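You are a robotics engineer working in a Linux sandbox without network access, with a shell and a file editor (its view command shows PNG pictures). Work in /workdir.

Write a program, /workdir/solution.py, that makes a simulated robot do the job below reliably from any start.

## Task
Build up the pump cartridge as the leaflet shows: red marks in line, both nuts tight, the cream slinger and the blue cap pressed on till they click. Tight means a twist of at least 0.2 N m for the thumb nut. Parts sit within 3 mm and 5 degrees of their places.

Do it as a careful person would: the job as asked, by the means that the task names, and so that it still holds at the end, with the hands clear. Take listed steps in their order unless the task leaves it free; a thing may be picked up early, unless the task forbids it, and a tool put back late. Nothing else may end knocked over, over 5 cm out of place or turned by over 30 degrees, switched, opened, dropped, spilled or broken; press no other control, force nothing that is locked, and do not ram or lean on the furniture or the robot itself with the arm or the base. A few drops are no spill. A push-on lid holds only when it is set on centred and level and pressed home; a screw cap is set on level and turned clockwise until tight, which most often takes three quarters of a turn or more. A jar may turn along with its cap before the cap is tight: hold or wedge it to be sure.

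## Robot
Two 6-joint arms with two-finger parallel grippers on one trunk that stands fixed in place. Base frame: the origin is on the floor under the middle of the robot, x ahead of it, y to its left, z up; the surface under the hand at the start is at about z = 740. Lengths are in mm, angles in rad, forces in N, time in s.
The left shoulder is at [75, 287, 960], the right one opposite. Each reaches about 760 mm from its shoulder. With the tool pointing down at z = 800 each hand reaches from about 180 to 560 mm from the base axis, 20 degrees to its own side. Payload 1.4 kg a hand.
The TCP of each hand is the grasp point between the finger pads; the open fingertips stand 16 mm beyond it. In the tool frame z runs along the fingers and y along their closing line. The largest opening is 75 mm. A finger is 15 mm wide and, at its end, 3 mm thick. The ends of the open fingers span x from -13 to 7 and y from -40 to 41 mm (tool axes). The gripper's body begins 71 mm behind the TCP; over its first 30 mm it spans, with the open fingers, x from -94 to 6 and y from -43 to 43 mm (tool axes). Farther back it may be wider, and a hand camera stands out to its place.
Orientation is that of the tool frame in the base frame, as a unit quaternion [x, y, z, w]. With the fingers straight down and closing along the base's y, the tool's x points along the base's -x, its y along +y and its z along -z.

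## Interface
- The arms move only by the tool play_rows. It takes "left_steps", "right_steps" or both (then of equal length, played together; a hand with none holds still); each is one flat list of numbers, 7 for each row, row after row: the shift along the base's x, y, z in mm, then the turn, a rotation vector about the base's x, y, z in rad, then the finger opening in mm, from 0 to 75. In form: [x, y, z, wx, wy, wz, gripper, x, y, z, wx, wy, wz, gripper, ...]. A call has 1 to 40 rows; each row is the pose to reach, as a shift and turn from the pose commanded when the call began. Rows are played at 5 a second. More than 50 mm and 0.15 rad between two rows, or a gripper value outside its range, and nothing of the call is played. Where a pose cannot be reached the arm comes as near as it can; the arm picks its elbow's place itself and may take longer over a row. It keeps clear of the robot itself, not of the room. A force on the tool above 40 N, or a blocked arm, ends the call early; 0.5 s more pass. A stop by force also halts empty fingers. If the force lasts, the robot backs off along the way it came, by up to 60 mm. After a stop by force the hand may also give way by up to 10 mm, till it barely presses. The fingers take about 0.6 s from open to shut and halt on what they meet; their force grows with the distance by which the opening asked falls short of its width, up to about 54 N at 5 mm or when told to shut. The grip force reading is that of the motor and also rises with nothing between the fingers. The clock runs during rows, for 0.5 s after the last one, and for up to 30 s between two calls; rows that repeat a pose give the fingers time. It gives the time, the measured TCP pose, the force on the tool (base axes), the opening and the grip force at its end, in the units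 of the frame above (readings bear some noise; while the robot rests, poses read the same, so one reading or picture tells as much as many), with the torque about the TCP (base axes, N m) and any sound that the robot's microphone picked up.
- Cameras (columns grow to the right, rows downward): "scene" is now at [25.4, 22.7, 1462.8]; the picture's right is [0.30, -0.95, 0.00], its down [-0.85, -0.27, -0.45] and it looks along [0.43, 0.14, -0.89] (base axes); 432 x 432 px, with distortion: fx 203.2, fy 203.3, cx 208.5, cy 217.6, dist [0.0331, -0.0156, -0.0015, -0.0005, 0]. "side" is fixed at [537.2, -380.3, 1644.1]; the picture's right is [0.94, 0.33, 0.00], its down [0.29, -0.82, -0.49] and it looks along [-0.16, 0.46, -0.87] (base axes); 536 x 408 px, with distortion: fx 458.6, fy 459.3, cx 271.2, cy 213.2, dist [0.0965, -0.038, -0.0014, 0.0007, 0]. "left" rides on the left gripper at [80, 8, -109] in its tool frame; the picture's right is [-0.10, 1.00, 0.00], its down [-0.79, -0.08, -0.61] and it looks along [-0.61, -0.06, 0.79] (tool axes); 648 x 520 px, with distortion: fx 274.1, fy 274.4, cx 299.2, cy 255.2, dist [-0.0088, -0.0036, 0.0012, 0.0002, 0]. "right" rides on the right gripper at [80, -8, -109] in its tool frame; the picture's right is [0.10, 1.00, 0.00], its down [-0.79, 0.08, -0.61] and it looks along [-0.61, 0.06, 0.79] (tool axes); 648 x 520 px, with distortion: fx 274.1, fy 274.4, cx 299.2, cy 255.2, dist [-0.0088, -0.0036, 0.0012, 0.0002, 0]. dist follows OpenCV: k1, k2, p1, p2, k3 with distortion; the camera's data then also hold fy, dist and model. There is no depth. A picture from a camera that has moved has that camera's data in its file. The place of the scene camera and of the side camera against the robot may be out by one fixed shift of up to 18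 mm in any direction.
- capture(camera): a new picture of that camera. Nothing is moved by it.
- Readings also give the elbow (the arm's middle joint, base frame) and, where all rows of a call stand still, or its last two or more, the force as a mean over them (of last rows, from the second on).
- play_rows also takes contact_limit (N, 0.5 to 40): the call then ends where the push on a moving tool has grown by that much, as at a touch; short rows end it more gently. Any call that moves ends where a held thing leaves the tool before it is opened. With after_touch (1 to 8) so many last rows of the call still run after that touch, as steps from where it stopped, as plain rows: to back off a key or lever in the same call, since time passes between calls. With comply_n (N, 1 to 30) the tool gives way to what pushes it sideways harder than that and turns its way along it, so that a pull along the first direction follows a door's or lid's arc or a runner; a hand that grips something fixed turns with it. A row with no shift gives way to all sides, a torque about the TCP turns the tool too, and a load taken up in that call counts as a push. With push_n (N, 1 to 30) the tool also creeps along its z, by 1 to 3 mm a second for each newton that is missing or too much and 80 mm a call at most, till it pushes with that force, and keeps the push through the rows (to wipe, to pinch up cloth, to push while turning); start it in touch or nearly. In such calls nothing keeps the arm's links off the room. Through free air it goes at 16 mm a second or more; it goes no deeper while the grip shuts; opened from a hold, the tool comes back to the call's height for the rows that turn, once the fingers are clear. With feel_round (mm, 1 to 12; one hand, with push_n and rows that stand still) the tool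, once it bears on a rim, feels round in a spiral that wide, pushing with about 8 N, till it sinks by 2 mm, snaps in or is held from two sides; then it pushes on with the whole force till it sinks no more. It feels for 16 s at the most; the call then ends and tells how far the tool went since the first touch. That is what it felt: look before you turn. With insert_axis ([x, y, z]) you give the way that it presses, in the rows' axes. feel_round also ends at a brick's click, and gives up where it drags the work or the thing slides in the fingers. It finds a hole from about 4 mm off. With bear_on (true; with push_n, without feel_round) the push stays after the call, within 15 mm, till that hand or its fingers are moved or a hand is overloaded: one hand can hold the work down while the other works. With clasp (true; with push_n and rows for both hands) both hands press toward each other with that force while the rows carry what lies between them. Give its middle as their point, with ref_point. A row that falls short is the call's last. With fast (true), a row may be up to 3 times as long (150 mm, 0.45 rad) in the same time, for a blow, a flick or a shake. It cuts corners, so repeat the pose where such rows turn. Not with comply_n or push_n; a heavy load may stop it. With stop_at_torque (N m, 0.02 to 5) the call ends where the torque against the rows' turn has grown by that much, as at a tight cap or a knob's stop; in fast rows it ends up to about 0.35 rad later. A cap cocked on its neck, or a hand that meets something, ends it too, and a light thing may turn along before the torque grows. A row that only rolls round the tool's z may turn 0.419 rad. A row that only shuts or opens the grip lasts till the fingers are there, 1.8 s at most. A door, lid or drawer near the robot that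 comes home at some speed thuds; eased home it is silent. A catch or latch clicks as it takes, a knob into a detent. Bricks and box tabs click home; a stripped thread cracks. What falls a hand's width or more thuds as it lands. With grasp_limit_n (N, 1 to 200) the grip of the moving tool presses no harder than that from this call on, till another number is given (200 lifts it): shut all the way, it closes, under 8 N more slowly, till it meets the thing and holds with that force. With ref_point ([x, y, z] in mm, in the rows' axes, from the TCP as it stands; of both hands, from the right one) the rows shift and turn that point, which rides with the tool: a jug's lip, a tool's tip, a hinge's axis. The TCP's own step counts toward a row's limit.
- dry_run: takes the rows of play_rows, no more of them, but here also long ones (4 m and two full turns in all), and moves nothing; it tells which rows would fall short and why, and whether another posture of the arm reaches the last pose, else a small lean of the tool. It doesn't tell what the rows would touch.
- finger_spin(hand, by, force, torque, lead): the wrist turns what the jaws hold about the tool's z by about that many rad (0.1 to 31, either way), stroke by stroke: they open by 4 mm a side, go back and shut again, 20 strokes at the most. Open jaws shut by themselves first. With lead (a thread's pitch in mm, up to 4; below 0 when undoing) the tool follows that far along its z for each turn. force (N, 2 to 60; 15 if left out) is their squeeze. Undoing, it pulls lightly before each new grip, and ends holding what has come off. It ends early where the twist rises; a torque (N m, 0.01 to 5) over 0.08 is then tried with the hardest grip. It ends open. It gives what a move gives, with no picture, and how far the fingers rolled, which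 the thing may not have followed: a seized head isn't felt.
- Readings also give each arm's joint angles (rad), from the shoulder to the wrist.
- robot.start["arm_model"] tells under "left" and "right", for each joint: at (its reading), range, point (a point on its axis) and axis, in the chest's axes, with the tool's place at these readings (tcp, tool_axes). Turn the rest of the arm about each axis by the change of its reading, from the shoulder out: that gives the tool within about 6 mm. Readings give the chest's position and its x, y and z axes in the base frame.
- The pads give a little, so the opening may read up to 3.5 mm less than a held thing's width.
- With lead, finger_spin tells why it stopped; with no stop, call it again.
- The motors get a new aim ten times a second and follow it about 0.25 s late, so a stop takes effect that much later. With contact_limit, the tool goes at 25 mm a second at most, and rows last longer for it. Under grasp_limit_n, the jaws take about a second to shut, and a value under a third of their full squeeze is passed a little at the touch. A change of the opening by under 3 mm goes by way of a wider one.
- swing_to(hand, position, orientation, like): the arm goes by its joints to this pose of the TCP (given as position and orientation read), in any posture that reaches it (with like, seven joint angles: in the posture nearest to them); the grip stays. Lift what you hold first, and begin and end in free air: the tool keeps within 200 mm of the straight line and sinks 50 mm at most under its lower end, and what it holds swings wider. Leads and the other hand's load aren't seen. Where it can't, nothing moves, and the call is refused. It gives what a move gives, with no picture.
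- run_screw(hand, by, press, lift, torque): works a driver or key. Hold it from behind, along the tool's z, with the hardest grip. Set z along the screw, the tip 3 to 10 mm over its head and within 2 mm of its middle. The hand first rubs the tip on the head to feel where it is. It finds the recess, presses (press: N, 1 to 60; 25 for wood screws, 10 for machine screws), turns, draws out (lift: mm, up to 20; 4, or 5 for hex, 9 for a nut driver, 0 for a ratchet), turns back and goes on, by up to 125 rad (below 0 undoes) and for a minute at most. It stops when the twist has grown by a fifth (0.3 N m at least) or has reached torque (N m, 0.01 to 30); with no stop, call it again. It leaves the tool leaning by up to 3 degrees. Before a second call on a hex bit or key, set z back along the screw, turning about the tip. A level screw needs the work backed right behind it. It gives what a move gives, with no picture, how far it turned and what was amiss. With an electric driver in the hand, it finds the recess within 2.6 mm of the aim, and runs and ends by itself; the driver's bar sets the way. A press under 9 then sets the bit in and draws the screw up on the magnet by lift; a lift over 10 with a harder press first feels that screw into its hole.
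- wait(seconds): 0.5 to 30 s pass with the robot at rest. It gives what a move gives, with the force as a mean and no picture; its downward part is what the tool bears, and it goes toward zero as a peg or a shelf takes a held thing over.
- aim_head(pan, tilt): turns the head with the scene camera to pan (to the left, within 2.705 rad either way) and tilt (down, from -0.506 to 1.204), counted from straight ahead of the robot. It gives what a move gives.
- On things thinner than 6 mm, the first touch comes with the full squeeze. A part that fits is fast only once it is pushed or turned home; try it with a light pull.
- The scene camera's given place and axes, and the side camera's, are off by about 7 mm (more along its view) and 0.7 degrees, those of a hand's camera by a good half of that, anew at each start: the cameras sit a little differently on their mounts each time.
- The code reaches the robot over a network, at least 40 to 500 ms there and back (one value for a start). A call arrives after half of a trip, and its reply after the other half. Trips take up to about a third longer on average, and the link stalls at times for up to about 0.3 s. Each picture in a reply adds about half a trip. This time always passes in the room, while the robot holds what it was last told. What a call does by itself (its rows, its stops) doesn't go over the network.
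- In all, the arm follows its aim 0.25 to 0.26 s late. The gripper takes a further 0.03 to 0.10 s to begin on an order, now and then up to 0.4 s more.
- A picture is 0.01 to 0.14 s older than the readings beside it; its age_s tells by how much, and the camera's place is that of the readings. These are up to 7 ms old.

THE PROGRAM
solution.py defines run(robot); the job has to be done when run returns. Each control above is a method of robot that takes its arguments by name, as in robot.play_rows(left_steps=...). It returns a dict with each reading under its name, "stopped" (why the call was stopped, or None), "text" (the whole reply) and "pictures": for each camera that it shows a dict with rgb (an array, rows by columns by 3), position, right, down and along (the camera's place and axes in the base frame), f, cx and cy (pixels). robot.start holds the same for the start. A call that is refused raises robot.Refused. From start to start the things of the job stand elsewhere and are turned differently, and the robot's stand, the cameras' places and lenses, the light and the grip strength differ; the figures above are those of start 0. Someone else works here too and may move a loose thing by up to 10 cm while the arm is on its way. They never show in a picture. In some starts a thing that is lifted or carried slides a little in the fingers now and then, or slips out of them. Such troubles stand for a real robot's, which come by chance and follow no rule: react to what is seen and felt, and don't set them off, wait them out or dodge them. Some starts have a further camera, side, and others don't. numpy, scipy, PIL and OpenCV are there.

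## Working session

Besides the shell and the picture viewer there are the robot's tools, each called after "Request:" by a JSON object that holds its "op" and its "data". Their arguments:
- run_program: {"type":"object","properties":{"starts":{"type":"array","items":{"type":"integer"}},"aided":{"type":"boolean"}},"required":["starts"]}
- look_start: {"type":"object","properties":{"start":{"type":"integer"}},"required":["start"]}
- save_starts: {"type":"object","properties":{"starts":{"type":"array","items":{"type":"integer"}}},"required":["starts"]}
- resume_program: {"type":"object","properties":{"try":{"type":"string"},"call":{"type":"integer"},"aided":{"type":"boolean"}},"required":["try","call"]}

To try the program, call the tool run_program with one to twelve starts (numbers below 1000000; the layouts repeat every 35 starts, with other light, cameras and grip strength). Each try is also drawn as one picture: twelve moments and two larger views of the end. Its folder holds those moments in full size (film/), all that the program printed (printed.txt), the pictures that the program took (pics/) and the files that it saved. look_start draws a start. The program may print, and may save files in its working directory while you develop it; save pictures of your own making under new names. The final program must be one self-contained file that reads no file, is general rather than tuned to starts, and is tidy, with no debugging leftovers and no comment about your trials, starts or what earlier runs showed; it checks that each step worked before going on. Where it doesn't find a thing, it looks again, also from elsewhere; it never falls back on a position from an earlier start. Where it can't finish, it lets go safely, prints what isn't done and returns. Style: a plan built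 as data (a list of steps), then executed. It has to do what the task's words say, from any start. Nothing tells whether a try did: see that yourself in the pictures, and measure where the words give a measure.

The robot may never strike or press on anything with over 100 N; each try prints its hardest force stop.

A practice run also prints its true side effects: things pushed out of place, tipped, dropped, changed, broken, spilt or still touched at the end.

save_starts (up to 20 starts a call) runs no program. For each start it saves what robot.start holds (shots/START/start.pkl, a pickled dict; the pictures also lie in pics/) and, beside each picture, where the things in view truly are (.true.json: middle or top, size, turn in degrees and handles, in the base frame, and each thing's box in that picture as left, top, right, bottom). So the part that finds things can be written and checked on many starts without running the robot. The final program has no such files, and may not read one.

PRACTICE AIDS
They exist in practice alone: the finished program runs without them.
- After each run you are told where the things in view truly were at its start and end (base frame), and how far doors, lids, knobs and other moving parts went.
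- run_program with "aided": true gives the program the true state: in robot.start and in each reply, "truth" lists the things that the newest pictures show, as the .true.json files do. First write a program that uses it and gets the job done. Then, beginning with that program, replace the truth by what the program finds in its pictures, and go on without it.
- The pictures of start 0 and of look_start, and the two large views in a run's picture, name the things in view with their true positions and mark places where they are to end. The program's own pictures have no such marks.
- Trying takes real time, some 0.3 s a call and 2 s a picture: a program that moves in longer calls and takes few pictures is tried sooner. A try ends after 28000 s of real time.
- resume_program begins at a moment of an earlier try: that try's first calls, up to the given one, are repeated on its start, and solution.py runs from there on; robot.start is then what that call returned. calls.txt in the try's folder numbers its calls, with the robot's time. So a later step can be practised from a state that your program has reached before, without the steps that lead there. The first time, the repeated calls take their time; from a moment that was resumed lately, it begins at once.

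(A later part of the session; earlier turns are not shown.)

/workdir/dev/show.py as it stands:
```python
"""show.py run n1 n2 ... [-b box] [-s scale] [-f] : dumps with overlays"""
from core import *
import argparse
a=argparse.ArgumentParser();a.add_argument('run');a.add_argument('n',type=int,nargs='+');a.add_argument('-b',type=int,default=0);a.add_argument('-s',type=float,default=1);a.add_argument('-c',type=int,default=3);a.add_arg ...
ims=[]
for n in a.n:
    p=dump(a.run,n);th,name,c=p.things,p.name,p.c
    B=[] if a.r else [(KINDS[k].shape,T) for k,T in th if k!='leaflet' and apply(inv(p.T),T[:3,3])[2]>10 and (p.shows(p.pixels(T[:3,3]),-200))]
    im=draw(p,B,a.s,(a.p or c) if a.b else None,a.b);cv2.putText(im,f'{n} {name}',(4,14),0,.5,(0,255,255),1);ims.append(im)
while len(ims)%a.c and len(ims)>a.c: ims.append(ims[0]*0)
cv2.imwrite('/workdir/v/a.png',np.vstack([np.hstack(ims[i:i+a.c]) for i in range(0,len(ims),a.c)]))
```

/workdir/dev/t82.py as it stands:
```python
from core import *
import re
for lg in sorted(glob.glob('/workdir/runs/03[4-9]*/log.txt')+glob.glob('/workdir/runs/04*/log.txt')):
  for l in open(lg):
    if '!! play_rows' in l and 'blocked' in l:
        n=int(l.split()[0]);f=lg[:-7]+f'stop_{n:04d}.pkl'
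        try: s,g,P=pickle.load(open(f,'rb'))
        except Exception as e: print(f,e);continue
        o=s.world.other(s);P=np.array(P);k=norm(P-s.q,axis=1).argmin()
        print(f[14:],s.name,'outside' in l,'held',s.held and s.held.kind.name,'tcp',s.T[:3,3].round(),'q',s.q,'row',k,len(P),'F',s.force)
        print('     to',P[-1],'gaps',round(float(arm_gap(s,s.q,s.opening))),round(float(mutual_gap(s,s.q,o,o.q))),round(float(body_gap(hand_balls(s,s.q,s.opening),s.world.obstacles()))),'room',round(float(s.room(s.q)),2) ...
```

```bash
cd /workdir; cat src/j_survey.py src/f_find.py
```

```text
# ---------------------------------------------------------------- taking stock of the bench

# Where the cameras go for a view of the whole bench: x, y, z, and the tool's yaw and pitch in degrees.
OUTLOOKS = {"left": [(260, 200, 1000, -60, 5), (230, 60, 1020, -25, -5), (330, 20, 1010, -15, 15),
                     (400, 150, 1010, -10, 15), (420, 330, 1010, 0, 15), (390, 480, 1010, 10, 15),
                     (335, 590, 1010, 32, 14), (230, 500, 1030, 10, -5), (220, 290, 1030, 0, -10)],
            "right": [(220, -290, 1030, 0, -10), (420, -290, 1010, 0, 15), (400, -150, 1010, 10, 15),
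                      (330, -20, 1010, 15, 15), (230, -60, 1020, 25, -5), (260, -200, 1000, 60, 5)]}
LOOSE_PARTS = [PLATES, ROTORS, [NUT, NUT, BUSH], [SLINGER], [CAP], [VALVE], [SHORT_VANE] * 2,
               [LONG_VANE] * 2, [WASHER] * 2, [PIN] * 2]


def sweep(world):
    """Pictures of the whole bench from both hands."""
    pictures = []
    for arm in world.arms:
        world.other(arm).withdraw()
        for x, y, z, yaw, pitch in OUTLOOKS[arm.name] * (arm.held is None):
            T = flat(x, y, z, yaw * DEG) @ turn(Y, -pitch * DEG) @ DOWN @ pose(-arm.chain.mount[:3, 3])
            arm.travel(arm.chain.inverse(T), 2)
            pictures.append(arm.look())
            sight_fixtures(world, pictures[-1], np.array([x + 120, y, TABLE]))
    world.right.withdraw()
    return pictures


def replay(world, pictures):
    """Go through earlier pictures, with the model's arms put where they were for each."""
    now = [(arm.q, arm.opening) for arm in world.arms]
    for picture in pictures:
        for arm, posture in zip(world.arms, picture.postures):
            arm.moved(*posture)
        picture.arm.slacken(0)
        world.place(picture, picture.arm)
        yield picture
    for arm, posture in zip(world.arms, now):
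        arm.moved(*posture)


def common_rays(pictures):
    """Features that two of the pictures show: the numbers of these two, and the ray in each camera's frame."""
    sift, pairs, rays = cv2.SIFT_create(500, contrastThreshold=0.015), [], []
    found = [sift.detectAndCompute(p.rgb, 1 - widened(p.cover(p.grippers), 15)) for p in pictures]
    for (a, (points, marks)), (b, (others, other_marks)) in combinations(enumerate(found), 2):
        if min(len(points), len(others)) > 1 and pictures[a].distance(pictures[b].T[:3, 3]) < 230:
            matches = [best for best, next_best in cv2.BFMatcher().knnMatch(marks, other_marks, 2)
                       if best.distance < 0.7 * next_best.distance]
            pairs += [(a, b)] * len(matches)
            rays += [(pictures[a].ray(points[m.queryIdx].pt), pictures[b].ray(others[m.trainIdx].pt)) for m in matches]
    return np.reshape(pairs, (-1, 2)).astype(int).T, np.reshape(rays, (-1, 2, 3, 1)).swapaxes(0, 1)


def learn_wrist(arm, pictures):
    """Learn how the camera sits from the fingertips, then the wrist's offsets from making common rays meet."""
    world, wrist = arm.world, np.r_[arm.columns][arm.WRIST]
    for picture in replay(world, pictures[:3]):
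        world.sight(picture, arm, arm, Fingertips(arm.opening))
    pairs, rays = common_rays(pictures)
    q = np.array([arm.q + arm.error(arm.q) for _ in replay(world, pictures)])

    def misses(offsets):
        cameras = (arm.chain.forward(q + np.r_[0, 0, 0, offsets]) @ arm.camera.local)[pairs]
        one, other = (cameras[..., :3, :3] @ rays)[..., 0]
        across = unit(np.cross(cameras[1, :, :3, 3] - cameras[0, :, :3, 3], one))
        return np.r_[(across * other).sum(1), 0.02 * offsets]

    offsets = np.zeros(3)
    for scale in (0.05, 0.02, 0.008):
        offsets = least_squares(misses, offsets, loss="cauchy", f_scale=scale).x
    world.measure(np.eye(len(world.P))[wrist], offsets, np.full(3, (0.7 + 30 / (len(pairs[0]) + 1)) * DEG))


def find_fixture(world, kind, pictures, area):
    """The pictures don't agree yet, so the stand is sought in single ones."""
    best = Finding()
    known = [thing.body for thing in world.things if thing.kind.colour is not WOOD]
    for rank, spot in enumerate(islice(spots(kind, pictures, known, area), 4)):
        singles = [[view.picture] for view in best_views(pictures, spot[:3, 3], 100, [], 3)]
        for some in singles if kind is STAND else [pictures]:
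            finding = identify([kind], spot, some, world.bodies(), 15)
            best = max(best, replace(finding, merit=finding.merit - 0.05 * rank))
            if best.merit > (0.62 if kind is STAND else 0.4):
                return best
    return best


def by_nearness(world, point):
    """The arms that hold nothing, the one nearer to the point first."""
    return sorted((arm for arm in world.arms if not arm.held), key=lambda arm: norm(arm.chain.points[0] - point))


def follow_tray(world, picture, tray):
    """See whether a tray has been pushed a little, and with it all that lies on it."""
    for thing in world.things:
        if thing.parent is None and thing.kind not in FIXTURES and floor_under([thing.centre], [tray.body]) > TABLE:
            thing.attach(tray)
    doubt = world.P.copy()
    tray.loosen(scatter((12, 12, 0), (0, 0, 5)))
    if world.sight(picture, picture.arm, tray, tray.shape).quality < 0.45:
        world.P = doubt


def sight_fixtures(world, picture, point):
    for thing in world.things:
        if thing.kind in (STAND, PARTS_TRAY, PLATE_TRAY) and norm(thing.centre - point) < thing.shape.radius + 70:
            fit = world.sight(picture, picture.arm, thing, thing.shape)
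            if thing.kind is not STAND and fit.seen > 400 and fit.quality < 0.2:
                follow_tray(world, picture, thing)


def close_looks(world, point, diameter, elevations=(75, 40, 40)):
    """Pictures of a place from near by and from several sides."""
    pictures = []
    for arm in by_nearness(world, point):
        world.other(arm).make_room(point)
        for elevation in elevations[len(pictures):]:
            picture = arm.look_at(ring(point, diameter + 15), elevation, floor=TABLE + 75,
                                  taken=[taken.T[:3, 3] for taken in pictures])
            if picture:
                sight_fixtures(world, picture, point)
                pictures.append(picture)
        if len(pictures) == len(elevations):
            break
    return pictures


def work_area(world):
    """The cells of the grid that lie on the bench, in an arm's reach and not under the leaflet."""
    leaflet, = world.all(LEAFLET)
    x, y, _ = np.moveaxis(apply(inv(leaflet.T), GRID), -1, 0)
    beside = (x < -leaflet.kind.size[0] / 2 - 10) | (np.abs(y) > leaflet.kind.size[1] / 2 + 15)
    return world.bench & beside & np.any([within(arm.chain.points[0], 770) for arm in world.arms], axis=0)


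def find_loose(world, kinds, pictures, area=True, least=0.18):
    """Add those of some kinds of one colour that the world model lacks and the pictures show."""
    def clearest_spot(pictures, area):
        known = [thing.body for thing in world.things if thing.kind.colour is not WOOD]
        return next(spots(kinds[0], pictures, known, work_area(world) & area), None) if pictures else None

    def is_taken(point):
        return any(thing.shape.hull.distance(apply(inv(thing.T), [point])) < 3
                   for thing in world.things if thing.kind in kinds)

    def accept(finding):
        gap = gap_below(finding.kind.shape, finding.T, world.bodies())
        if finding.kind in missing and gap > -4 and not is_taken(apply(finding.T, finding.kind.shape.centre)):
            missing.remove(finding.kind)
            world.add(finding.kind, raised(finding.T, -min(gap, 3)), scatter(3, 3)).proof = finding.proof

    missing, doubtful = list(kinds), []
    for thing in world.things:
        if thing.kind in missing:
            missing.remove(thing.kind)
    for _ in range(len(missing) + 3):
        spot = clearest_spot(pictures, area) if missing else None
        if spot is None:
            break
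        point, sought = spot[:3, 3], list(dict.fromkeys(missing))
        area = area & ~within(point, np.clip(kinds[0].size[1] + 5, 16, 40))
        if is_taken(point):
            continue
        finding = identify(sought, spot, pictures, world.bodies())
        if finding.merit < 0.45 or tilt_of(finding.T) > 0.1:
            close = close_looks(world, point, kinds[0].size[0])
            spot = clearest_spot(close, within(point, 50))
            closer = Finding() if spot is None else identify(sought, spot, close, world.bodies(), 8)
            finding = closer if closer.merit > min(finding.merit, 0.6) - 0.2 else finding
        if finding.merit > 0.35:
            accept(finding)
        elif finding.merit > least:
            doubtful.append(finding)
    for finding in sorted(doubtful, reverse=True):
        accept(finding)


def find_fixtures(world, pictures):
    world.start_afresh()
    for arm in world.arms:
        learn_wrist(arm, [picture for picture in pictures if picture.arm is arm])
    for kind in FIXTURES:
        area = bench_outline(list(replay(world, pictures)))
        for thing in world.things:
            area &= norm(GRID - thing.centre, axis=2) > 150
        finding = find_fixture(world, kind, pictures, area)
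        if finding.merit < 0.25:
            raise Trouble(f"the {kind.name} is not to be seen")
        T = flat(*finding.T[:2, 3], TABLE, yaw_of(finding.T))
        thing = world.add(kind, T, scatter((10, 10, 0.1), (0.02, 0.02, 2)))
        for picture in replay(world, sorted(pictures, key=lambda picture: picture.distance(thing.centre))):
            world.sight(picture, picture.arm, thing, thing.shape, 0.45 if kind is STAND else 0.3)
    stand, pictures = world.stand, list(replay(world, pictures))
    either_way = [(STAND, T) for T in stand.T @ turn(Z, angles(2))]
    if recognise(either_way, scatter(1, 0.5), pictures, []).T[:3, 0] @ stand.T[:3, 0] < 0:
        stand.reframe(turn(Z, np.pi))
    world.bench = bench_outline(pictures)
    outline = GRID[world.bench > 0][:, :2].astype(np.float32)
    square = turn(Z, wrap(cv2.minAreaRect(outline)[2] * DEG, np.pi / 2))
    world.wall = square @ pose((0, (outline @ square[:2, 1]).min() + 5, 0))


def find_nested(world, kind, pictures):
    """Add the parts of a kind that stand in the parts tray's holders, looking closely where the pictures don't do."""
    def recognised(pictures):
        return recognise([(kind, tray.T @ nest)], scatter((1.5, 1.5, 0.5), 1), pictures, world.bodies(), False)

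    tray, = world.all(PARTS_TRAY)
    for nest in NESTS.get(kind, ()):
        point = apply(tray.T @ nest, kind.shape.centre)
        if len(world.all(kind)) < 2 and all(norm(thing.centre - point) > 20 for thing in world.all(kind)):
            finding = recognised(pictures)
            if finding.merit < 0.25:
                finding = recognised(close_looks(world, point, 20, (45, 45)))
            if finding.merit > 0.25:
                world.add(kind, finding.T, scatter(2, 2))


def find_parts(world, pictures):
    for kind in NESTS:
        find_nested(world, kind, pictures)
    for kinds in LOOSE_PARTS:
        find_loose(world, kinds, pictures)


def within(point, radius):
    return norm(GRID[..., :2] - point[:2], axis=2) < radius


def seek_stand(world):
    """Find the stand again after it has moved a little."""
    stand = world.stand
    pictures = close_looks(world, stand.T[:3, 3], 240, (70, 50))
    for spot in islice(spots(STAND, pictures, [], within(stand.centre, 140)), 1 if pictures else 0):
        finding = identify([STAND], spot, pictures, [], 10)
        if finding.merit > 0.3:
            yaw = yaw_of(stand.T) + wrap(yaw_of(finding.T) - yaw_of(stand.T), np.pi)
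            stand.reset(flat(*finding.T[:2, 3], TABLE, yaw), scatter((3, 3, 0.1), (0.02, 0.02, 1.5)))
            world.sight(pictures[-1], pictures[-1].arm, stand, stand.shape)


def seek(world, kind, point):
    """Look for a part round the place where it was last, in ever wider circles."""
    kinds, = [kinds for kinds in LOOSE_PARTS if kind in kinds]
    point, count = np.r_[point[:2], TABLE + 15], len(world.all(kind))
    find_nested(world, kind, [])
    for diameter in kind.size[0] + np.array([60, 220]):
        pictures = len(world.all(kind)) == count and close_looks(world, point, diameter, (75, 50, 50))
        if pictures:
            find_loose(world, kinds, pictures, within(point, diameter / 2 + 20), 0.3)


# ---------------------------------------------------------------- finding things

CELL = 2.5
GRID = np.stack(np.meshgrid(np.arange(140, 960, CELL), np.arange(-640, 880, CELL), [TABLE], indexing="ij"), -1)[:, :, 0]


def widened(mask, by):
    return cv2.dilate(mask.astype(np.uint8), cv2.getStructuringElement(cv2.MORPH_ELLIPSE, (2 * by + 1,) * 2))


@lru_cache(24)
def tint(picture):
    """Each pixel's colour against that of the wood, which takes out the light and the camera's cast."""
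    light = np.log(cv2.GaussianBlur(picture.rgb.astype(np.float32), (0, 0), 0.7) + 8)
    hue = light[..., :2] - light[..., 1:]
    warm = hue[::4, ::4][(hue[::4, ::4].sum(2) > 0.36) & (light[::4, ::4, 1] > 4)]
    hue -= np.median(warm, 0) if len(warm) > 500 else (0.21, 0.35)
    wood = (norm(hue, axis=2) < 0.09).astype(np.float32) + 1e-4
    ground = cv2.blur(light[..., 1] * wood, (61, 61)) / cv2.blur(wood, (61, 61))
    tints = np.clip(np.dstack([hue, light[..., 1] - ground]), (-0.65, -0.9, -1.98), (0.72, 0.72, 1.98))
    return (tints * 64).round().astype(np.int8)


def likeness(tints, colour):
    return np.exp(-0.5 * (((tints / np.float32(64) - np.float32(colour[0])) / np.float32(colour[1])) ** 2).sum(-1))


def from_above(pictures, height, value, bodies=(), unseen=0.0):
    """The mean of value(tints) over the pictures for each cell of the grid, at this height over the table."""
    total, weights = 0.02 * unseen, 0.02
    for picture in pictures:
        coarse = GRID[::4, ::4] + (1.5 * CELL, 1.5 * CELL, height)
        spread = np.dstack([picture.pixels(coarse), (300 / norm(coarse - picture.T[:3, 3], axis=2)) ** 3])
        spread = cv2.resize(spread.astype(np.float32), GRID.shape[1::-1])
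        clear = np.float32(1) - (widened(picture.cover(picture.grippers), 8) | widened(picture.cover(bodies), 3))
        seen = cv2.remap(np.dstack([value(tint(picture)) * clear, clear]), spread[..., :2], None, cv2.INTER_LINEAR)
        total, weights = total + seen[..., 0] * spread[..., 2], weights + seen[..., 1] * spread[..., 2]
    return total / weights


def bench_outline(pictures):
    """The cells of the grid that lie on the wooden bench."""
    wood = from_above(pictures, 0, lambda tints: likeness(tints, WOOD)) > 0.55
    _, labels, stats, _ = cv2.connectedComponentsWithStats(1 - widened(~wood, 4))
    largest = labels == 1 + stats[1:, cv2.CC_STAT_AREA].argmax()
    hull = cv2.convexHull(cv2.findNonZero(largest.astype(np.uint8)))
    return widened(cv2.fillConvexPoly(np.zeros(wood.shape, np.uint8), hull, 1), 4)


def pale_wood(tints):
    """Above zero on the trays' wood, below zero on the bench's."""
    return np.clip(tints @ np.float32([-0.4, 0.15, 0.05]), -1, 1) * likeness(tints, WOOD)


def spots(kind, pictures, bodies, area):
    """Patches of the kind's colour and size within an area, the clearest first, as poses of their middles."""
    length, width = (26, 26) if kind in ROTORS else np.maximum(kind.size[:2], 11)
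    band = 15 if length > 50 else 8
    half = int((np.hypot(length, width) / 2 + band) / CELL) + 2
    cells = np.dstack(np.mgrid[-half:half + 1, -half:half + 1]) * CELL
    yaws = np.arange(-np.pi / 2, np.pi / 2, 12 / length) if length > 50 else [0]
    best, where = np.zeros(GRID.shape[:2]), np.zeros(GRID.shape[:2] + (2,))
    for height in (13,) if length > 120 else (9, 22, 35):
        value = pale_wood if kind.colour is WOOD else lambda tints: likeness(tints, kind.colour)
        seen = from_above(pictures, height, value, bodies)
        for yaw in yaws:
            outside = (np.abs(cells @ turn(Z, yaw)[:2, :2]) - (length / 2, width / 2)).max(2)
            inner, outer = (outside < 0) & (outside > -30), (outside > 0) & (outside < band)
            score = cv2.filter2D(seen, -1, np.float32(inner / inner.sum() - outer / outer.sum())) * area
            where[score > best] = height, yaw
            best = np.maximum(best, score)
    while best.max() > 0.03:
        cell = np.unravel_index(best.argmax(), best.shape)
        yield flat(*GRID[cell][:2], TABLE + where[cell][0], where[cell][1])
        best[norm(GRID - GRID[cell], axis=2) < min(width + 5, 55)] = 0


def attitudes(kind, upright):
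    """The ways a thing may stand (some on their heads too), or else lean on an edge or lie fallen over."""
    if kind in FIXTURES:
        return turn(Z, angles({LEAFLET: 1, STAND: 24}.get(kind, 4)))
    if kind in PLATES:
        tilts, spins = [(13, 8), (23, 8)], np.add.outer(angles(2), (-0.25, 0, 0.25)).ravel()
    else:
        tilts = [(30, 10), (60, 12), (90, 20)] + [(120, 16), (150, 8), (180, 1)] * (not kind.reversible)
        spins = [0] if kind.alike == ROUND else angles(16)[:8:1 if upright else 2]
    if upright:
        tilts = [(0, 1)] + [(180, 1)] * (kind in (NUT, BUSH, CAP, VALVE))
    return [turn(Z, way) @ turn(Y, tilt * DEG) @ turn(Z, spin - way * (tilt < 45))
            for tilt, count in tilts for way in angles(count) for spin in spins]


def best_views(pictures, centre, radius, bodies, count):
    """Near views of a place from directions that differ."""
    ring = centre + np.c_[circle(min(radius, 60)), np.zeros(len(circle(min(radius, 60))))][::4]
    worth = {}
    for picture in pictures:
        free = picture.shows(picture.pixels(ring), 8)
        for shape, T in picture.grippers:
            free &= ~shape.hides(apply(inv(T), ring), apply(inv(T), picture.T[:3, 3]), 2)
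        if free.mean() > 0.5:
            worth[picture] = free.mean() ** 2 / picture.distance(centre)
    views = []
    while worth and len(views) < count:
        views.append(View(max(worth, key=worth.get), centre, radius, bodies))
        way = unit(centre - views[-1].eye)
        worth = {p: w * min(0.4 + norm(unit(centre - p.T[:3, 3]) - way), 1) for p, w in worth.items()
                 if p is not views[-1].picture}
    return views


def gap_below(shape, T, bodies):
    """How far a shape floats above the table and the other bodies (below zero: sinks into them)."""
    points = apply(T, shape.cloud)
    gaps = [other.distance(apply(inv(B), points), 20).min() for other, B in bodies]
    return min(points[:, 2].min() - TABLE, *gaps, 20)


def floor_under(points, bodies):
    """The height of the table, or of the highest level body, under each point."""
    floor = np.full(len(points), TABLE)
    for shape, T in bodies:
        local = apply(inv(T), points)
        for solid in shape.solids * int(tilt_of(T) < 0.1):
            local[:, 2] = solid.centre[2]
            floor = np.maximum(floor, np.where(solid.distance(local) < 0, T[2, 3] + solid.z1, 0))
    return floor


def near(bodies, centre, radius):
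    return [(shape, T) for shape, T in bodies if norm(apply(T, shape.centre) - centre) < radius + shape.radius]


def showing(points, normal, pictures, bodies):
    """Each picture that shows these points of a face, with their pixels and the square pixels to a square mm."""
    for picture in pictures:
        eye, pixels, middle = picture.T[:3, 3], picture.pixels(points), points.mean(0)
        screens = [(*body, 3) for body in picture.grippers] + [(*body, -2) for body in near(bodies, middle, 40)]
        hidden = any(shape.hides(apply(inv(T), points), apply(inv(T), eye), grow).any() for shape, T, grow in screens)
        if picture.shows(pixels).all() and not hidden:
            scale = picture.focal[0] / picture.distance(middle)
            yield picture, pixels[None], max(unit(eye - middle) @ normal - 0.15, 0) * scale ** 2


def redness(kind, T, pictures, bodies):
    """How much red the pictures show where a plate at T has its mark, in square pixels; below zero for none."""
    mark = apply(T, [[x, -30, z] for x in (-2, 0, 2) for z in np.array([0.3, 0.5, 0.7]) * kind.size[2]])
    total = 0.0
    for picture, pixels, scale in showing(mark, -T[:3, 1], pictures, bodies):
        red = sample(cv2.dilate(np.float32(tint(picture)[..., 0]), np.ones((3, 3))), pixels)
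        total += (np.clip(red / 20, 0, 1).mean() - 0.4) * 8 * kind.size[2] * scale
    return total


def hollowness(_, T, pictures, bodies):
    """How much of a dark hole they show where the slinger has its socket, in square pixels; below zero for none."""
    total = 0.0
    for picture, pixels, scale in showing(apply(T, np.r_[ring(0, 5), ring(0, 17)]), -T[:3, 2], pictures, bodies):
        middle, edge = np.median(sample(picture.rgb, pixels).mean(2).reshape(2, -1), axis=1) + 5
        total += (np.clip((1 - middle / edge) / 0.2, 0, 1) - 0.5) * 80 * scale
    return total


# For the parts whose outline hardly tells which way round they lie: the sign, its face, and the turn to the other way.
SIGNS = dict.fromkeys(MARKED, (redness, -Y, turn(Z, np.pi))) | {SLINGER: (hollowness, -Z, SLINGER.end_for_end)}


def way_round(kind, T, pictures, bodies):
    """Above zero as far as the pictures show a part's sign where T has it, below zero if they show it opposite."""
    if kind not in SIGNS:
        return 0.0
    sign, _, flip = SIGNS[kind]
    return sign(kind, T, pictures, bodies) - sign(kind, T @ flip, pictures, bodies)


@dataclass
class Finding:
    merit: float = -1.0
    kind: Kind = None
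    T: np.ndarray = None
    proof: float = 0.0

    def __lt__(self, other):
        return self.merit < other.merit


def recognise(guesses, prior, pictures, bodies, loose=True):
    """Which of the guesses (pairs of kind and pose) the pictures bear out best."""
    centre = np.mean([apply(T, kind.shape.centre) for kind, T in guesses], 0)
    radius, off = max(kind.shape.radius for kind, _ in guesses), 1.6 * np.sqrt(prior[0, 0])
    known = [body for body in bodies if body[0] not in (PLATE_TRAY.shape, PARTS_TRAY.shape)]
    views = best_views(pictures, centre, 1.1 * radius + off + 4, known if loose else bodies, 4)
    if not views:
        return Finding()
    reach = [off * view.picture.focal[0] / view.picture.distance(centre) for view in views]
    coloured = [likeness(tint(view.picture)[view.window], guesses[0][0].colour)
                * (1 - widened(view.picture.cover(known * loose + view.picture.grippers, view.corner, view.size), 2))
                for view in views]

    def explained(shape, T):
        inside = sum((widened(view.picture.cover([(shape, T)], view.corner, view.size), 1) * colour).sum()
                     for view, colour in zip(views, coloured))
        return (inside + 1) / (sum(colour.sum() for colour in coloured) + 3)

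    def rough(kind, T):
        shifts, agreed, seen = zip(*[view.slide(kind.shape, T, far) for view, far in zip(views[:2], reach)])
        moved = nudged(kind.shape, T, prior, views[:2], shifts)
        return sum(agreed) / (sum(seen) + 10) + 0.3 * explained(kind.shape, moved), T, moved

    findings = []
    for kind in dict.fromkeys(kind for kind, _ in guesses):
        for _, T, moved in sorted((rough(*guess) for guess in guesses if guess[0] is kind), key=lambda r: -r[0])[:6]:
            fit = align(kind.shape, T, prior, views, 3 + radius / 25, max(1.3 * np.mean(reach) / off, 1.5), moved)
            merit = fit.matched / (fit.seen + 10)
            if loose and radius < 80:
                merit += 0.3 * (explained(kind.shape, fit.T) - 1)
                merit -= 0.03 * max(abs(gap_below(kind.shape, fit.T, near(bodies, centre, radius))) - 3, 0)
            proof = way_round(kind, fit.T, pictures, bodies)
            details = fit.holes / (fit.seen + 10) * radius / 25 + 0.04 * np.tanh(proof / 20)
            findings.append((merit + details, Finding(merit, kind, fit.T, proof)))
    return max(findings, key=lambda entry: entry[0])[1]


def identify(kinds, spot, pictures, bodies, off=6.0):
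    """Which of some kinds of one colour lies at about this spot, and how."""
    def resting(kind, attitude):
        T = spot @ attitude @ pose(-kind.shape.centre)
        corners = apply(T, kind.shape.corners)
        floor = floor_under(corners, supports)
        levels = np.unique(np.r_[floor, floor_under(apply(spot, np.c_[circle(12), np.zeros(20)]), supports)].round())
        return [raised(T, (np.minimum(floor, level) - corners[:, 2]).max()) for level in levels]

    def guesses(upright):
        return [(kind, T) for kind in kinds for attitude in attitudes(kind, upright) for T in resting(kind, attitude)]

    def best(guesses, lean):
        prior = scatter((off, off, min(1.5 * lean, off)), (lean, lean, 12), pose(kinds[0].shape.centre))
        return recognise(guesses, prior, pictures, bodies)

    small = kinds[0].size[0] < 120
    supports = near(bodies, spot[:3, 3], 60) * int(small)
    standing = best(guesses(True), 3.5 if len(pictures) == 1 else 0.7)
    standing.merit += 0.06
    if standing.merit > (0.7 if kinds[0] in PLATES else 0.58) or not small or standing.kind is None:
        return standing
    leaning = best(guesses(False), 12)
    changes = [pose(R=rot(9 * DEG * np.r_[np.eye(3), -np.eye(3)]))] + [turn(Z, angles(14)[1:7])] * (kinds[0] in ROTORS)
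    for _ in range(4 * (0.1 < leaning.merit < 0.65)):
        merit, middle = leaning.merit, pose(leaning.kind.shape.centre)
        for turns in changes:
            leaning = max(leaning, best([(leaning.kind, T) for T in leaning.T @ middle @ turns @ inv(middle)], 8))
        if leaning.merit < merit + 0.02:
            break
    return max(standing, leaning)
```

```bash
cd /workdir/dev; ls ../runs/043_start415/d | sed -n '/^020/p;/^021/p;/^061/p' | grep jpg | tr '\n' ' '; python show.py '043*415' 211 213 215 615 617 -b 260 -s 1.5 -r -p 491 149 810
```

```text
0200.jpg 0202.jpg 0211.jpg 0213.jpg 0215.jpg 0217.jpg 0219.jpg 0611.jpg 0615.jpg 0617.jpg 
```

View /workdir/v/a.png

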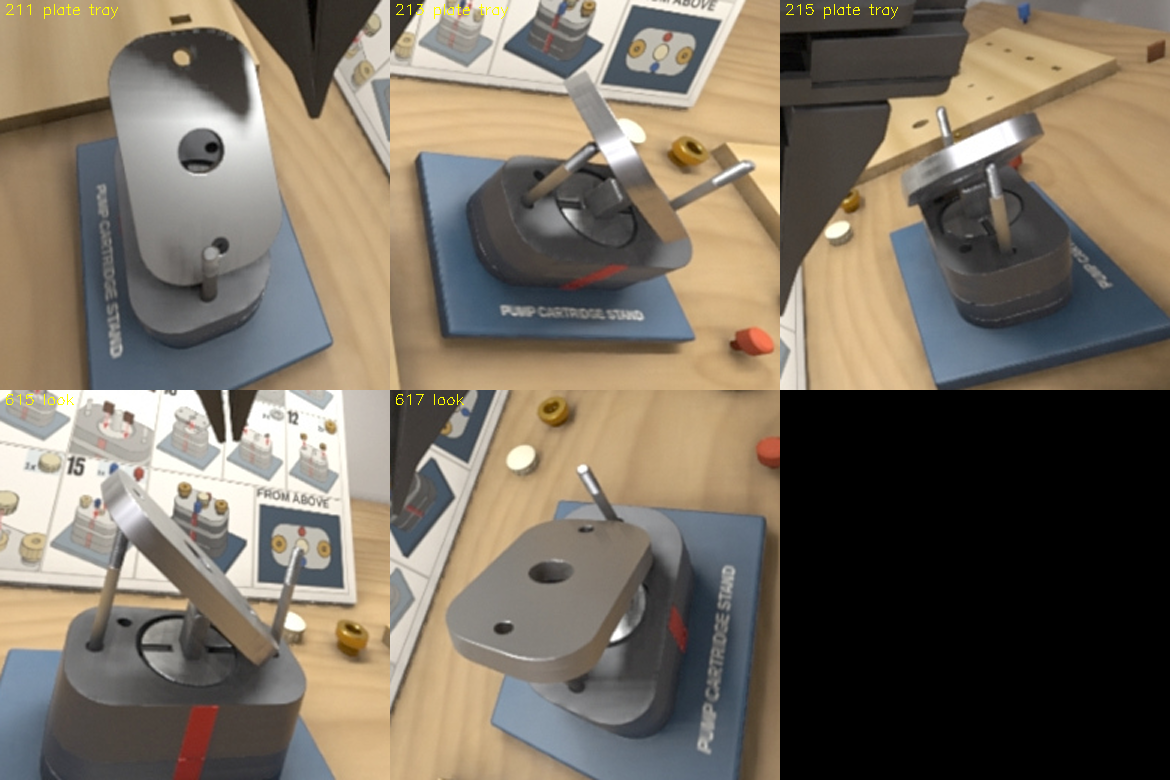

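```bash
cd /workdir; cat src/d_vision.py; grep -n "def rest" -A22 src/e_world.py; grep -n "def lose" -A14 src/e_world.py; grep -n "def obstacles" -B6 -A8 src/e_world.py; grep -n "def cloud" -B1 -A14 src/a_geometry.py; grep -n "def skin" -B1 -A16 src/a_geometry.py;  grep -n "def distance" -A14 src/a_geometry.py
```

```text
# ---------------------------------------------------------------- fitting shapes to pictures

LINEAR_LIGHT = ((np.arange(256) / 128) ** 2.2).astype(np.float32)


def sample(image, pixels, interpolation=cv2.INTER_LINEAR):
    return cv2.remap(image, pixels.astype(np.float32), None, interpolation, borderMode=cv2.BORDER_REPLICATE)


class Picture:
    """A picture of a hand's camera. Its pose T and the grippers in it are filled in by the world model."""

    def __init__(self, data):
        self.rgb = np.ascontiguousarray(data["rgb"], np.uint8)
        self.size = np.array(self.rgb.shape[1::-1])
        self.focal = np.array([data["f"], data.get("fy", data["f"])])
        self.middle = np.array([data["cx"], data["cy"]])
        self.distortion = data.get("dist", np.zeros(5))
        self.T, self.grippers, self.arm, self.postures = pose(), [], None, []

    def project(self, points):
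        """The pixels of points given in the camera's frame."""
        k1, k2, p1, p2, _ = self.distortion
        x, y = np.moveaxis(np.clip(points[..., :2] / np.maximum(points[..., 2:], 1), -2, 2), -1, 0)
        r2 = x * x + y * y
        scale = 1 + k1 * r2 + k2 * r2 * r2 + 2 * p1 * y + 2 * p2 * x
        return np.stack([x * scale + p2 * r2, y * scale + p1 * r2], -1) * self.focal + self.middle

    def ray(self, pixel):
        """The direction, in the camera's frame, of what a pixel shows."""
        ray = Z.copy()
        for _ in range(3):
            ray[:2] += (pixel - self.project(ray)) / self.focal
        return unit(ray)

    def pixels(self, points):
        return self.project(apply(inv(self.T), points))

    def shows(self, pixels, border=3):
        return np.all((pixels > border) & (pixels < self.size - 1 - border), axis=-1)

    def distance(self, point):
        return norm(self.T[:3, 3] - point)

    def cover(self, bodies, corner=(0, 0), size=None):
        """A mask of the pixels that the bodies (pairs of shape and pose) take up."""
        mask = np.zeros((self.size if size is None else size)[::-1], np.uint8)
        for shape, T in bodies:
            for solid in shape.solids:
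                outline = np.round((self.pixels(apply(T, solid.corners)) - corner) * 8).astype(np.int32)
                cv2.fillConvexPoly(mask, cv2.convexHull(outline), 1, shift=3)
        return mask


class View:
    """The piece of a picture round one place, with the bodies that may stand in the way of it."""

    def __init__(self, picture, centre, radius, bodies=()):
        self.picture, self.camera, self.eye = picture, inv(picture.T), picture.T[:3, 3]
        ball = picture.pixels(centre + 1.1 * radius * unit(np.array(list(product((-1, 0, 1), repeat=3)))))
        self.corner = np.clip(ball.min(0) - 6, 0, picture.size - 12).astype(int)
        self.size = np.clip(ball.max(0) + 6, self.corner + 12, picture.size).astype(int) - self.corner
        self.window = np.s_[self.corner[1]:self.corner[1] + self.size[1], self.corner[0]:self.corner[0] + self.size[0]]
        self.light = cv2.GaussianBlur(LINEAR_LIGHT[picture.rgb[self.window]], (0, 0), 0.6)
        self.grain = {}
        self.screens = []
        way, depth = unit(centre - self.eye), picture.distance(centre)
        for shape, T, grow in [(*body, 1.0) for body in picture.grippers] + [(*body, -0.2) for body in bodies]:
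            for solid in shape.solids:
                offset = apply(T, solid.centre) - self.eye
                if norm(np.cross(offset, way)) < solid.radius + radius and offset @ way < depth + solid.radius + radius:
                    self.screens.append((solid, inv(T), grow))

    def direction(self, blur):
        """For each pixel, how clearly an edge runs through it and which way (as a doubled angle)."""
        if blur not in self.grain:
            image = cv2.GaussianBlur(self.picture.rgb[self.window].astype(np.float32), (0, 0), blur)
            gradient = (cv2.Sobel(image, -1, 1, 0) + 1j * cv2.Sobel(image, -1, 0, 1)) / 8
            self.grain[blur] = (gradient ** 2).sum(2) / ((np.abs(gradient) ** 2).sum(2) + 16 / blur)
        return self.grain[blur]

    def outline(self, shape, T):
        """The shape's visible edge points: pixel, normal, length in pixels, group, and motion with the pose."""
        C = self.camera @ T
        edges = shape.edges(inv(C)[:3, 3])
        edges = edges[self.picture.shows(self.picture.project(apply(C, edges[:, :3])))]
        for solid, frame, grow in self.screens:
            edges = edges[~solid.hides(apply(frame @ T, edges[:, :3]), apply(frame, self.eye), grow)]
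        points = apply(C, edges[:, :3])
        pixels = self.picture.project(points)
        piece = self.picture.project(points + edges[:, 3:6] @ C[:3, :3].T) - pixels
        normal = unit(np.c_[-piece[:, 1], piece[:, 0]])
        slope = np.c_[normal * self.picture.focal, -(normal * (pixels - self.picture.middle)).sum(1)]
        slope = slope / np.maximum(points[:, 2:], 1) @ C[:3, :3]
        return (pixels - self.corner, normal, norm(piece, axis=1), edges[:, 6].astype(int),
                np.c_[slope, np.cross(edges[:, :3], slope)])

    def slide(self, shape, T, reach):
        """The shift in pixels (up to reach) at which the outline lies best on edges, and the length that does."""
        pixels, normal, length, _, _ = self.outline(shape, T)
        if len(pixels) == 0:
            return np.zeros(2), 0.0, 0.0
        stride, skip = 1 + int(reach / 12), 1 + len(pixels) // 150
        steps = np.arange(-int(reach / stride), int(reach / stride) + 1) * stride
        shifts = np.array([shift for shift in product(steps, steps) if np.hypot(*shift) <= reach + 0.5])
        at = np.clip(np.round(pixels[::skip]).astype(int) + shifts[:, None], 0, self.size - 1)
        wanted = (length * (normal @ (1, -1j)) ** 2)[::skip] * skip
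        agreed = (self.direction(0.6 + 0.5 * stride)[at[..., 1], at[..., 0]] * wanted).real.sum(1)
        return shifts[agreed.argmax()], agreed.max(), length.sum()

    def steps(self, pixels, normal, reach):
        """Where the picture changes most steeply along each normal, and how clearly that is an edge (0 to 1)."""
        s = np.arange(-reach - 1, reach + 1.01, 0.5)
        line = pixels[:, None] + normal[:, None] * s[:, None]
        aside = 0.6 * np.c_[normal[:, 1], -normal[:, 0]][:, None]
        one, other = (sample(self.light, line + sign * aside, cv2.INTER_CUBIC) for sign in (1, -1))
        profile = (one + other) / 2
        slope = norm(profile[:, 2:] - profile[:, :-2], axis=2)
        before, here, after = slope[:, :-2], slope[:, 1:-1], slope[:, 2:]
        peak = (here >= before) & (here > after)
        place = s[2:-2] + 0.25 * peak * (before - after) / np.minimum(before - 2 * here + after, -1e-9)
        across = np.maximum(here ** 2 - ((one - other)[:, 2:-2] ** 2).sum(2), 0)
        across *= peak * 58 ** 2 / np.maximum(profile[:, 2:-2].mean(2), 0.01) ** 1.1
        return place, across / (across + 50) * (across > 5)


@dataclass
class Fit:
    T: np.ndarray
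    information: np.ndarray
    matched: float
    seen: float
    holes: float = 0.0  # above zero as far as the holes are there, below zero as far as they are missing

    @property
    def quality(self):
        return self.matched / max(self.seen, 1)


def align(shape, start, prior, views, reach, play=0.1, T=None):
    """Fit a shape's edges to the views, from about `reach` pixels off. Each view may be out by `play` pixels."""
    T = start if T is None else T
    first = 6 + 2 * len(views)
    stiffness = np.diag(np.r_[np.zeros(6), np.full(2 * len(views), play ** -2), shape.soft ** -2])
    stiffness[:6, :6] = np.linalg.inv(prior)
    d = np.zeros(len(stiffness))
    if play > 1:
        d[6:first] = np.concatenate([view.slide(shape, T, 3 * play)[0] for view in views])
    for reach in [r for r in (12, 8, 5, 3) if r < 1.5 * reach] + [2, 2]:
        rows = []
        for k, view in enumerate(views):
            pixels, normal, length, group, motion = view.outline(shape, T)
            if len(pixels):
                J, own = np.zeros((len(pixels), len(d))), slice(6 + 2 * k, 8 + 2 * k)
                J[:, :6], J[:, own] = motion, normal
                J[np.arange(len(J)), first + group] = norm(motion[:, :3], axis=1)
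                place, strength = view.steps(pixels + d[own], normal, reach)
                rows.append((J, length, place + (normal @ d[own])[:, None], strength, group % 4 == HOLE))
        if not rows:
            return Fit(start, np.zeros((6, 6)), 0, 0)
        J, length, place, strength, hole = map(np.concatenate, zip(*rows))
        d[:6] = 0
        pull = stiffness[:, :6] @ untwist(inv(start) @ T)
        for width in reach * np.array([0.6, 0.4, 0.3]):
            trust = strength / (1 + ((place - (J @ d)[:, None]) / width) ** 2) ** 2
            best = np.arange(len(J)), trust.argmax(1)
            weight = trust[best] * np.minimum(length / 3, 1) / (0.7 * width) ** 2
            H = J.T @ (J * weight[:, None])
            d = np.linalg.solve(H + stiffness, J.T @ (weight * place[best]) - pull)
        T = T @ twist(d[:6])
    information = H[:6, :6] - H[:6, 6:] @ np.linalg.solve((H + stiffness)[6:, 6:], H[6:, :6])
    return Fit(T, information, trust[best] @ length, length.sum(), (trust[best] - 0.35) @ (length * hole))


def nudged(shape, T, prior, views, shifts):
    """The likeliest change of the pose that shifts the shape's middle by so many pixels in each view."""
    steps = np.r_[np.zeros((1, 3)), np.eye(3), np.cross(np.eye(3), shape.centre)] * 0.01
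    points = apply(T, shape.centre + steps)
    J = np.vstack([(pixels[1:] - pixels[0]).T * 100 for pixels in (view.picture.pixels(points) for view in views)])
    return T @ twist(prior @ J.T @ np.linalg.solve(J @ prior @ J.T + np.eye(len(J)) / 2, np.concatenate(shifts)))
231:    def rest(self, thing):
232-        """Take in that a thing stands or lies level on the table or on a tray, if it seems to."""
233-        T, corners = thing.T, thing.shape.corners
234-        up = unit(np.where(np.abs(T[2, :3]) < 0.1, 0, T[2, :3]))
235-        if up @ T[2, :3] > 0.995 and (np.count_nonzero(up) == 1 or thing.kind.alike == ROUND and up[2] == 0):
236-            floor = TABLE + 15 * (apply(T, corners)[:, 2].min() > TABLE + 7.5)
237-            J, lean = np.kron(np.eye(2), T[:3, :3]) @ thing.motion(), np.cross(T[:3, :3] @ up, Z)
238-            self.measure(J[2:5], np.r_[floor - (corners @ up).min() - T[2, 3], lean[:2]], (0.15, 0.001, 0.001))
239-
240-    def place(self, picture, arm):
241-        picture.T, picture.grippers = arm.camera.T, [arm.body, self.other(arm).body]
242-
243-    def sight(self, picture, arm, frame, shape, least=0.45):
244-        """Find a shape where the picture should show it and, if it is there, learn from that."""
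245-        self.place(picture, arm)
246-        T = frame.T
247-        J = frame.motion() - adjoint(inv(T) @ picture.T) @ arm.camera.motion()
248-        prior = J @ self.P @ J.T + scatter(0.08, 0.08)
249-        doubt = np.sqrt(np.trace(prior[:3, :3]) + shape.radius ** 2 * np.trace(prior[3:, 3:]))
250-        view = View(picture, apply(T, shape.centre), shape.radius + 2 * doubt, [*self.bodies(frame), BASE_PLATE])
251-        view.screens = [screen for screen in view.screens if not np.allclose(screen[1], inv(T))]
252-        motion = view.outline(shape, T)[4]
253-        if len(motion) < 8:
185:    def lose(self, thing):
186-        """Note that a thing has to be looked for again."""
187-        self.lost.append((thing.kind, thing.centre))
188-        if thing.kind is not STAND:
189-            self.things.remove(thing)
190-
191-    def listen(self, reply):
192-        """Count the parts that are heard to snap in, less those that pop out again."""
193-        for line in reply["text"].splitlines():
194-            if line.startswith("heard"):
195-                self.clicks = max(self.clicks + line.count("snap") - line.count("pop"), 0)
196-
197-    @property
198-    def stand(self):
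199-        return self.things[0]
209-    def other(self, arm):
210-        return self.right if arm is self.left else self.left
211-
212-    def bodies(self, *without):
213-        return [thing.body for thing in self.things if thing not in without]
214-
215:    def obstacles(self, *without):
216-        """The room, and all things that no hand holds."""
217-        return self.bodies(self.left.held, self.right.held, *without) + [(WALL, self.wall), BASE_PLATE]
218-
219-    def learn(self, J, pull, gain):
220-        spread = self.P @ J.T
221-        self.P -= spread @ gain @ spread.T
222-        self.P = (self.P + self.P.T) / 2
223-        for owner in self.owners:
230-    @cached_property
231:    def cloud(self):
232-        """Points along all edges, a few mm apart."""
233-        points = np.vstack([self.corners, *[solid.all_edges[:, :3] for solid in self.solids]])
234-        return points[np.unique(np.round(points / (1 + self.radius / 30)), axis=0, return_index=True)[1]]
235-
236-    @cached_property
237-    def skin(self):
238-        """Points all over the surface, and the way that it faces at each."""
239-        step = 0.8 + self.radius / 35
240-        grid = np.meshgrid(*map(np.arange, self.corners.min(0) - step / 2, self.corners.max(0) + step, [step] * 3))
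241-        points = np.reshape(grid, (3, -1)).T
242-        points = points[np.abs(self.distance(points, 5) - step / 2) < step / 2]
243-        distance = self.distance(points, 5)[:, None]
244-        normals = unit(self.distance(points[:, None] + 0.01 * np.eye(3), 5) - distance)
245-        return points - distance * normals, normals
236-    @cached_property
237:    def skin(self):
238-        """Points all over the surface, and the way that it faces at each."""
239-        step = 0.8 + self.radius / 35
240-        grid = np.meshgrid(*map(np.arange, self.corners.min(0) - step / 2, self.corners.max(0) + step, [step] * 3))
241-        points = np.reshape(grid, (3, -1)).T
242-        points = points[np.abs(self.distance(points, 5) - step / 2) < step / 2]
243-        distance = self.distance(points, 5)[:, None]
244-        normals = unit(self.distance(points[:, None] + 0.01 * np.eye(3), 5) - distance)
245-        return points - distance * normals, normals
246-
247-    @cached_property
248-    def hull(self):
249-        """One plain solid round the whole."""
250-        if len(self.corners) == 8:
251-            return self.solids[0]
252-        size = np.ptp(self.corners, axis=0)
253-        return Solid(oblong(*size[:2], 0, *self.centre[:2]), *(self.centre[2] + size[2] * np.array([-0.5, 0.5])))
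211:    def distance(self, points):
212-        """How far points lie outside the solid (below zero: inside)."""
213-        out = points @ self.planes.T - self.limits
214-        side, end = out[:, :-2].max(1), out[:, -2:].max(1)
215-        for diameter, x, y in self.bores:
216-            side = np.maximum(side, diameter / 2 - np.hypot(points[:, 0] - x, points[:, 1] - y))
217-        return np.where((side > 0) & (end > 0), np.hypot(side, end), np.maximum(side, end))
218-
219-
220-class Shape:
221-    """Several solids in one frame."""
222-
223-    def __init__(self, *solids):
224-        self.solids = solids
225-        self.corners = np.vstack([solid.corners for solid in solids])
--
265:    def distance(self, points, most):
266-        """How far each point is from the shape, counted up to `most`."""
267-        found = np.full(points.shape[:-1], float(most))
268-        for solid in self.solids:
269-            near = np.all(np.abs(points - solid.centre) < np.ptp(solid.corners, axis=0) / 2 + most, axis=-1)
270-            if near.any():
271-                found[near] = np.minimum(found[near], solid.distance(points[near]))
272-        return found
```

```bash
cd /workdir/dev; ./lf 043_start401 36 50 " see \|follow_tray" | cut -c1-170; echo; ./lf 043_start401 410 500 " see \|follow_tray\|identify" | cut -c1-200; sed -i "s#'/workdir/runs/03\[4-9\]\*/log.txt')+glob.glob('/workdir/runs/04\*/log.txt'#'/workdir/runs/043*/log.txt'#" t82.py; python t82.py
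```

```text
 39 identify [357.5 512.5 762] end cover 0.71 tilt 0 proof 50 [1.6s]
 39 identify [397.5 640 762] middle plate 0.53 tilt 0 proof 0 [5.1s]
 39 identify [630 680 762] thin stator ring 0.46 tilt 10 proof 35 [5.6s]
 44 !! play_rows stopped in row 17 (left hand): the arm was blocked; the commanded pose is now the measured one ['stopped in row 17 (left hand): the a
 44 PRINT trying again: stopped in row 17 (left hand): the arm was blocked; the commanded pose is now the measured one
 45 !! play_rows stopped in row 18 (left hand): the arm was blocked; the commanded pose is now the measured one ['stopped in row 18 (left hand): the a


 420 seek thin stator ring [(([616, 610, 759]), 13)] true [([611, 609, 759], 150, 13)] [7.9s]
 420 tell_way_round 72 150 tilt 13 true [([611, 609, 759], 150, 13)] 
 420 choose_grip thin stator ring at [614 610 752] cost 9.70 left w=31.5 lean=47 
 424 PRINT trying again: the left arm cannot go straight there
 426 !! play_rows stopped in row 13 (left hand): the arm was blocked; the commanded pose is now the measured one ['stopped in row 13 (left hand): the 
 426 tell_way_round 72 150 tilt 13 true [([611, 609, 759], 150, 13)] 
 426 choose_grip thin stator ring at [616 612 750] cost 11.28 left w=31.5 lean=48 
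 433 close_on 30.3 of 31.5 
 435 !! play_rows stopped in row 14 (left hand): the arm was blocked; the commanded pose is now the measured one ['stopped in row 14 (left hand): the 
 435 line_up TROUBLE stopped in row 14 (left hand): the arm was blocked; the commanded pose is now the measured one
 435 PRINT trying again: stopped in row 14 (left hand): the arm was blocked; the commanded pose is now the measured one
 437 choose_grip thin stator ring at [350 339 740] cost 0.68 left w=60.0 lean=0 
 443 set_down [343 375 760] 
 449 seek thin stator ring [(([355, 335, 748]), 0)] true [([352, 334, 748], 83, 0)] [3.9s]
 451 tell_way_round 70 83 tilt 0 true [([352, 334, 748], 83, 0)] 
 451 choose_grip thin stator ring at [356 337 741] cost 0.68 left w=60.0 lean=0 
 458 close_on 59.6 of 60.0 
 459 choose_grip thin stator ring at [354 339 740] cost 0.68 left w=60.0 lean=0 
 465 set_down [353 339 762] 
 465 tell_way_round 70 -180 tilt 3 true [([352, 334, 748], 83, 0)] 
 465 choose_grip thin stator ring at [358 339 742] cost 0.70 left w=60.0 lean=3 
 471 close_on 59.6 of 60.0 
 473 !! play_rows None ['left hand out of reach, approached as far as the arm can: row 16 (row 16: joint 4 at its end (1 is at the shoulder); short by
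 473 line_up TROUBLE the left arm fell short
 473 PRINT trying again: the left arm fell short
 481 line_up [1.1s]
 483 tap 42 aim [0 0] [-1.3 0.9 39] [-1 0.7 39.3] F [2 -0.2 -3.8] 
 485 tap 42 aim [0 0] [-1.2 0.6 40.7] [-1.6 0.4 33.6] F [-0.9 0.4 -3.6] 
 486 lower [-1.3 1.6 -0.4] lean 1 left 
 491 inspect [0.56 0.23] [490, 491] [([1, 0.2], 66, 0, 0)] 
 491 ==== checkpoint 8 thin stator ring real 1749s cpu 311s
 491 choose_grip short rotor at [259 656 740] cost 0.40 left w=12.0 lean=15 
 497 close_on 10.7 of 12.0 

043_start401/stop_0044.pkl left False held None tcp [664. 597. 816.] q [-0.31  1.47  0.42  0.41  2.34  0.84] row 14 17 F [-3.6 -0.8  0.4]
     to [-0.31  1.42  0.49  0.36  2.34  0.84] gaps 66 499 25 room 0.04
043_start401/stop_0045.pkl left False held None tcp [302. 286. 961.] q [0.03 0.05 1.86 1.23 1.56 0.07] row 17 18 F [-2.3  0.8 -2.1]
     to [0.05 0.05 1.85 1.24 1.57 0.05] gaps 52 397 155 room 0.31
043_start401/stop_0426.pkl left False held None tcp [294. 287. 950.] q [0.05 0.05 1.9  1.22 1.58 0.06] row 12 13 F [-1.7  1.3 -1.5]
     to [0.05 0.05 1.85 1.24 1.57 0.05] gaps 54 395 141 room 0.32
043_start401/stop_0435.pkl left False held thin stator ring tcp [503. 340. 867.] q [-0.16  0.37  2.12 -0.13  1.3  -0.19] row 12 14 F [-2.9 -0.5 -3.9]
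     to [-0.15  0.37  2.03 -0.1   1.29 -0.22] gaps 99 424 -13 room 0.84
```

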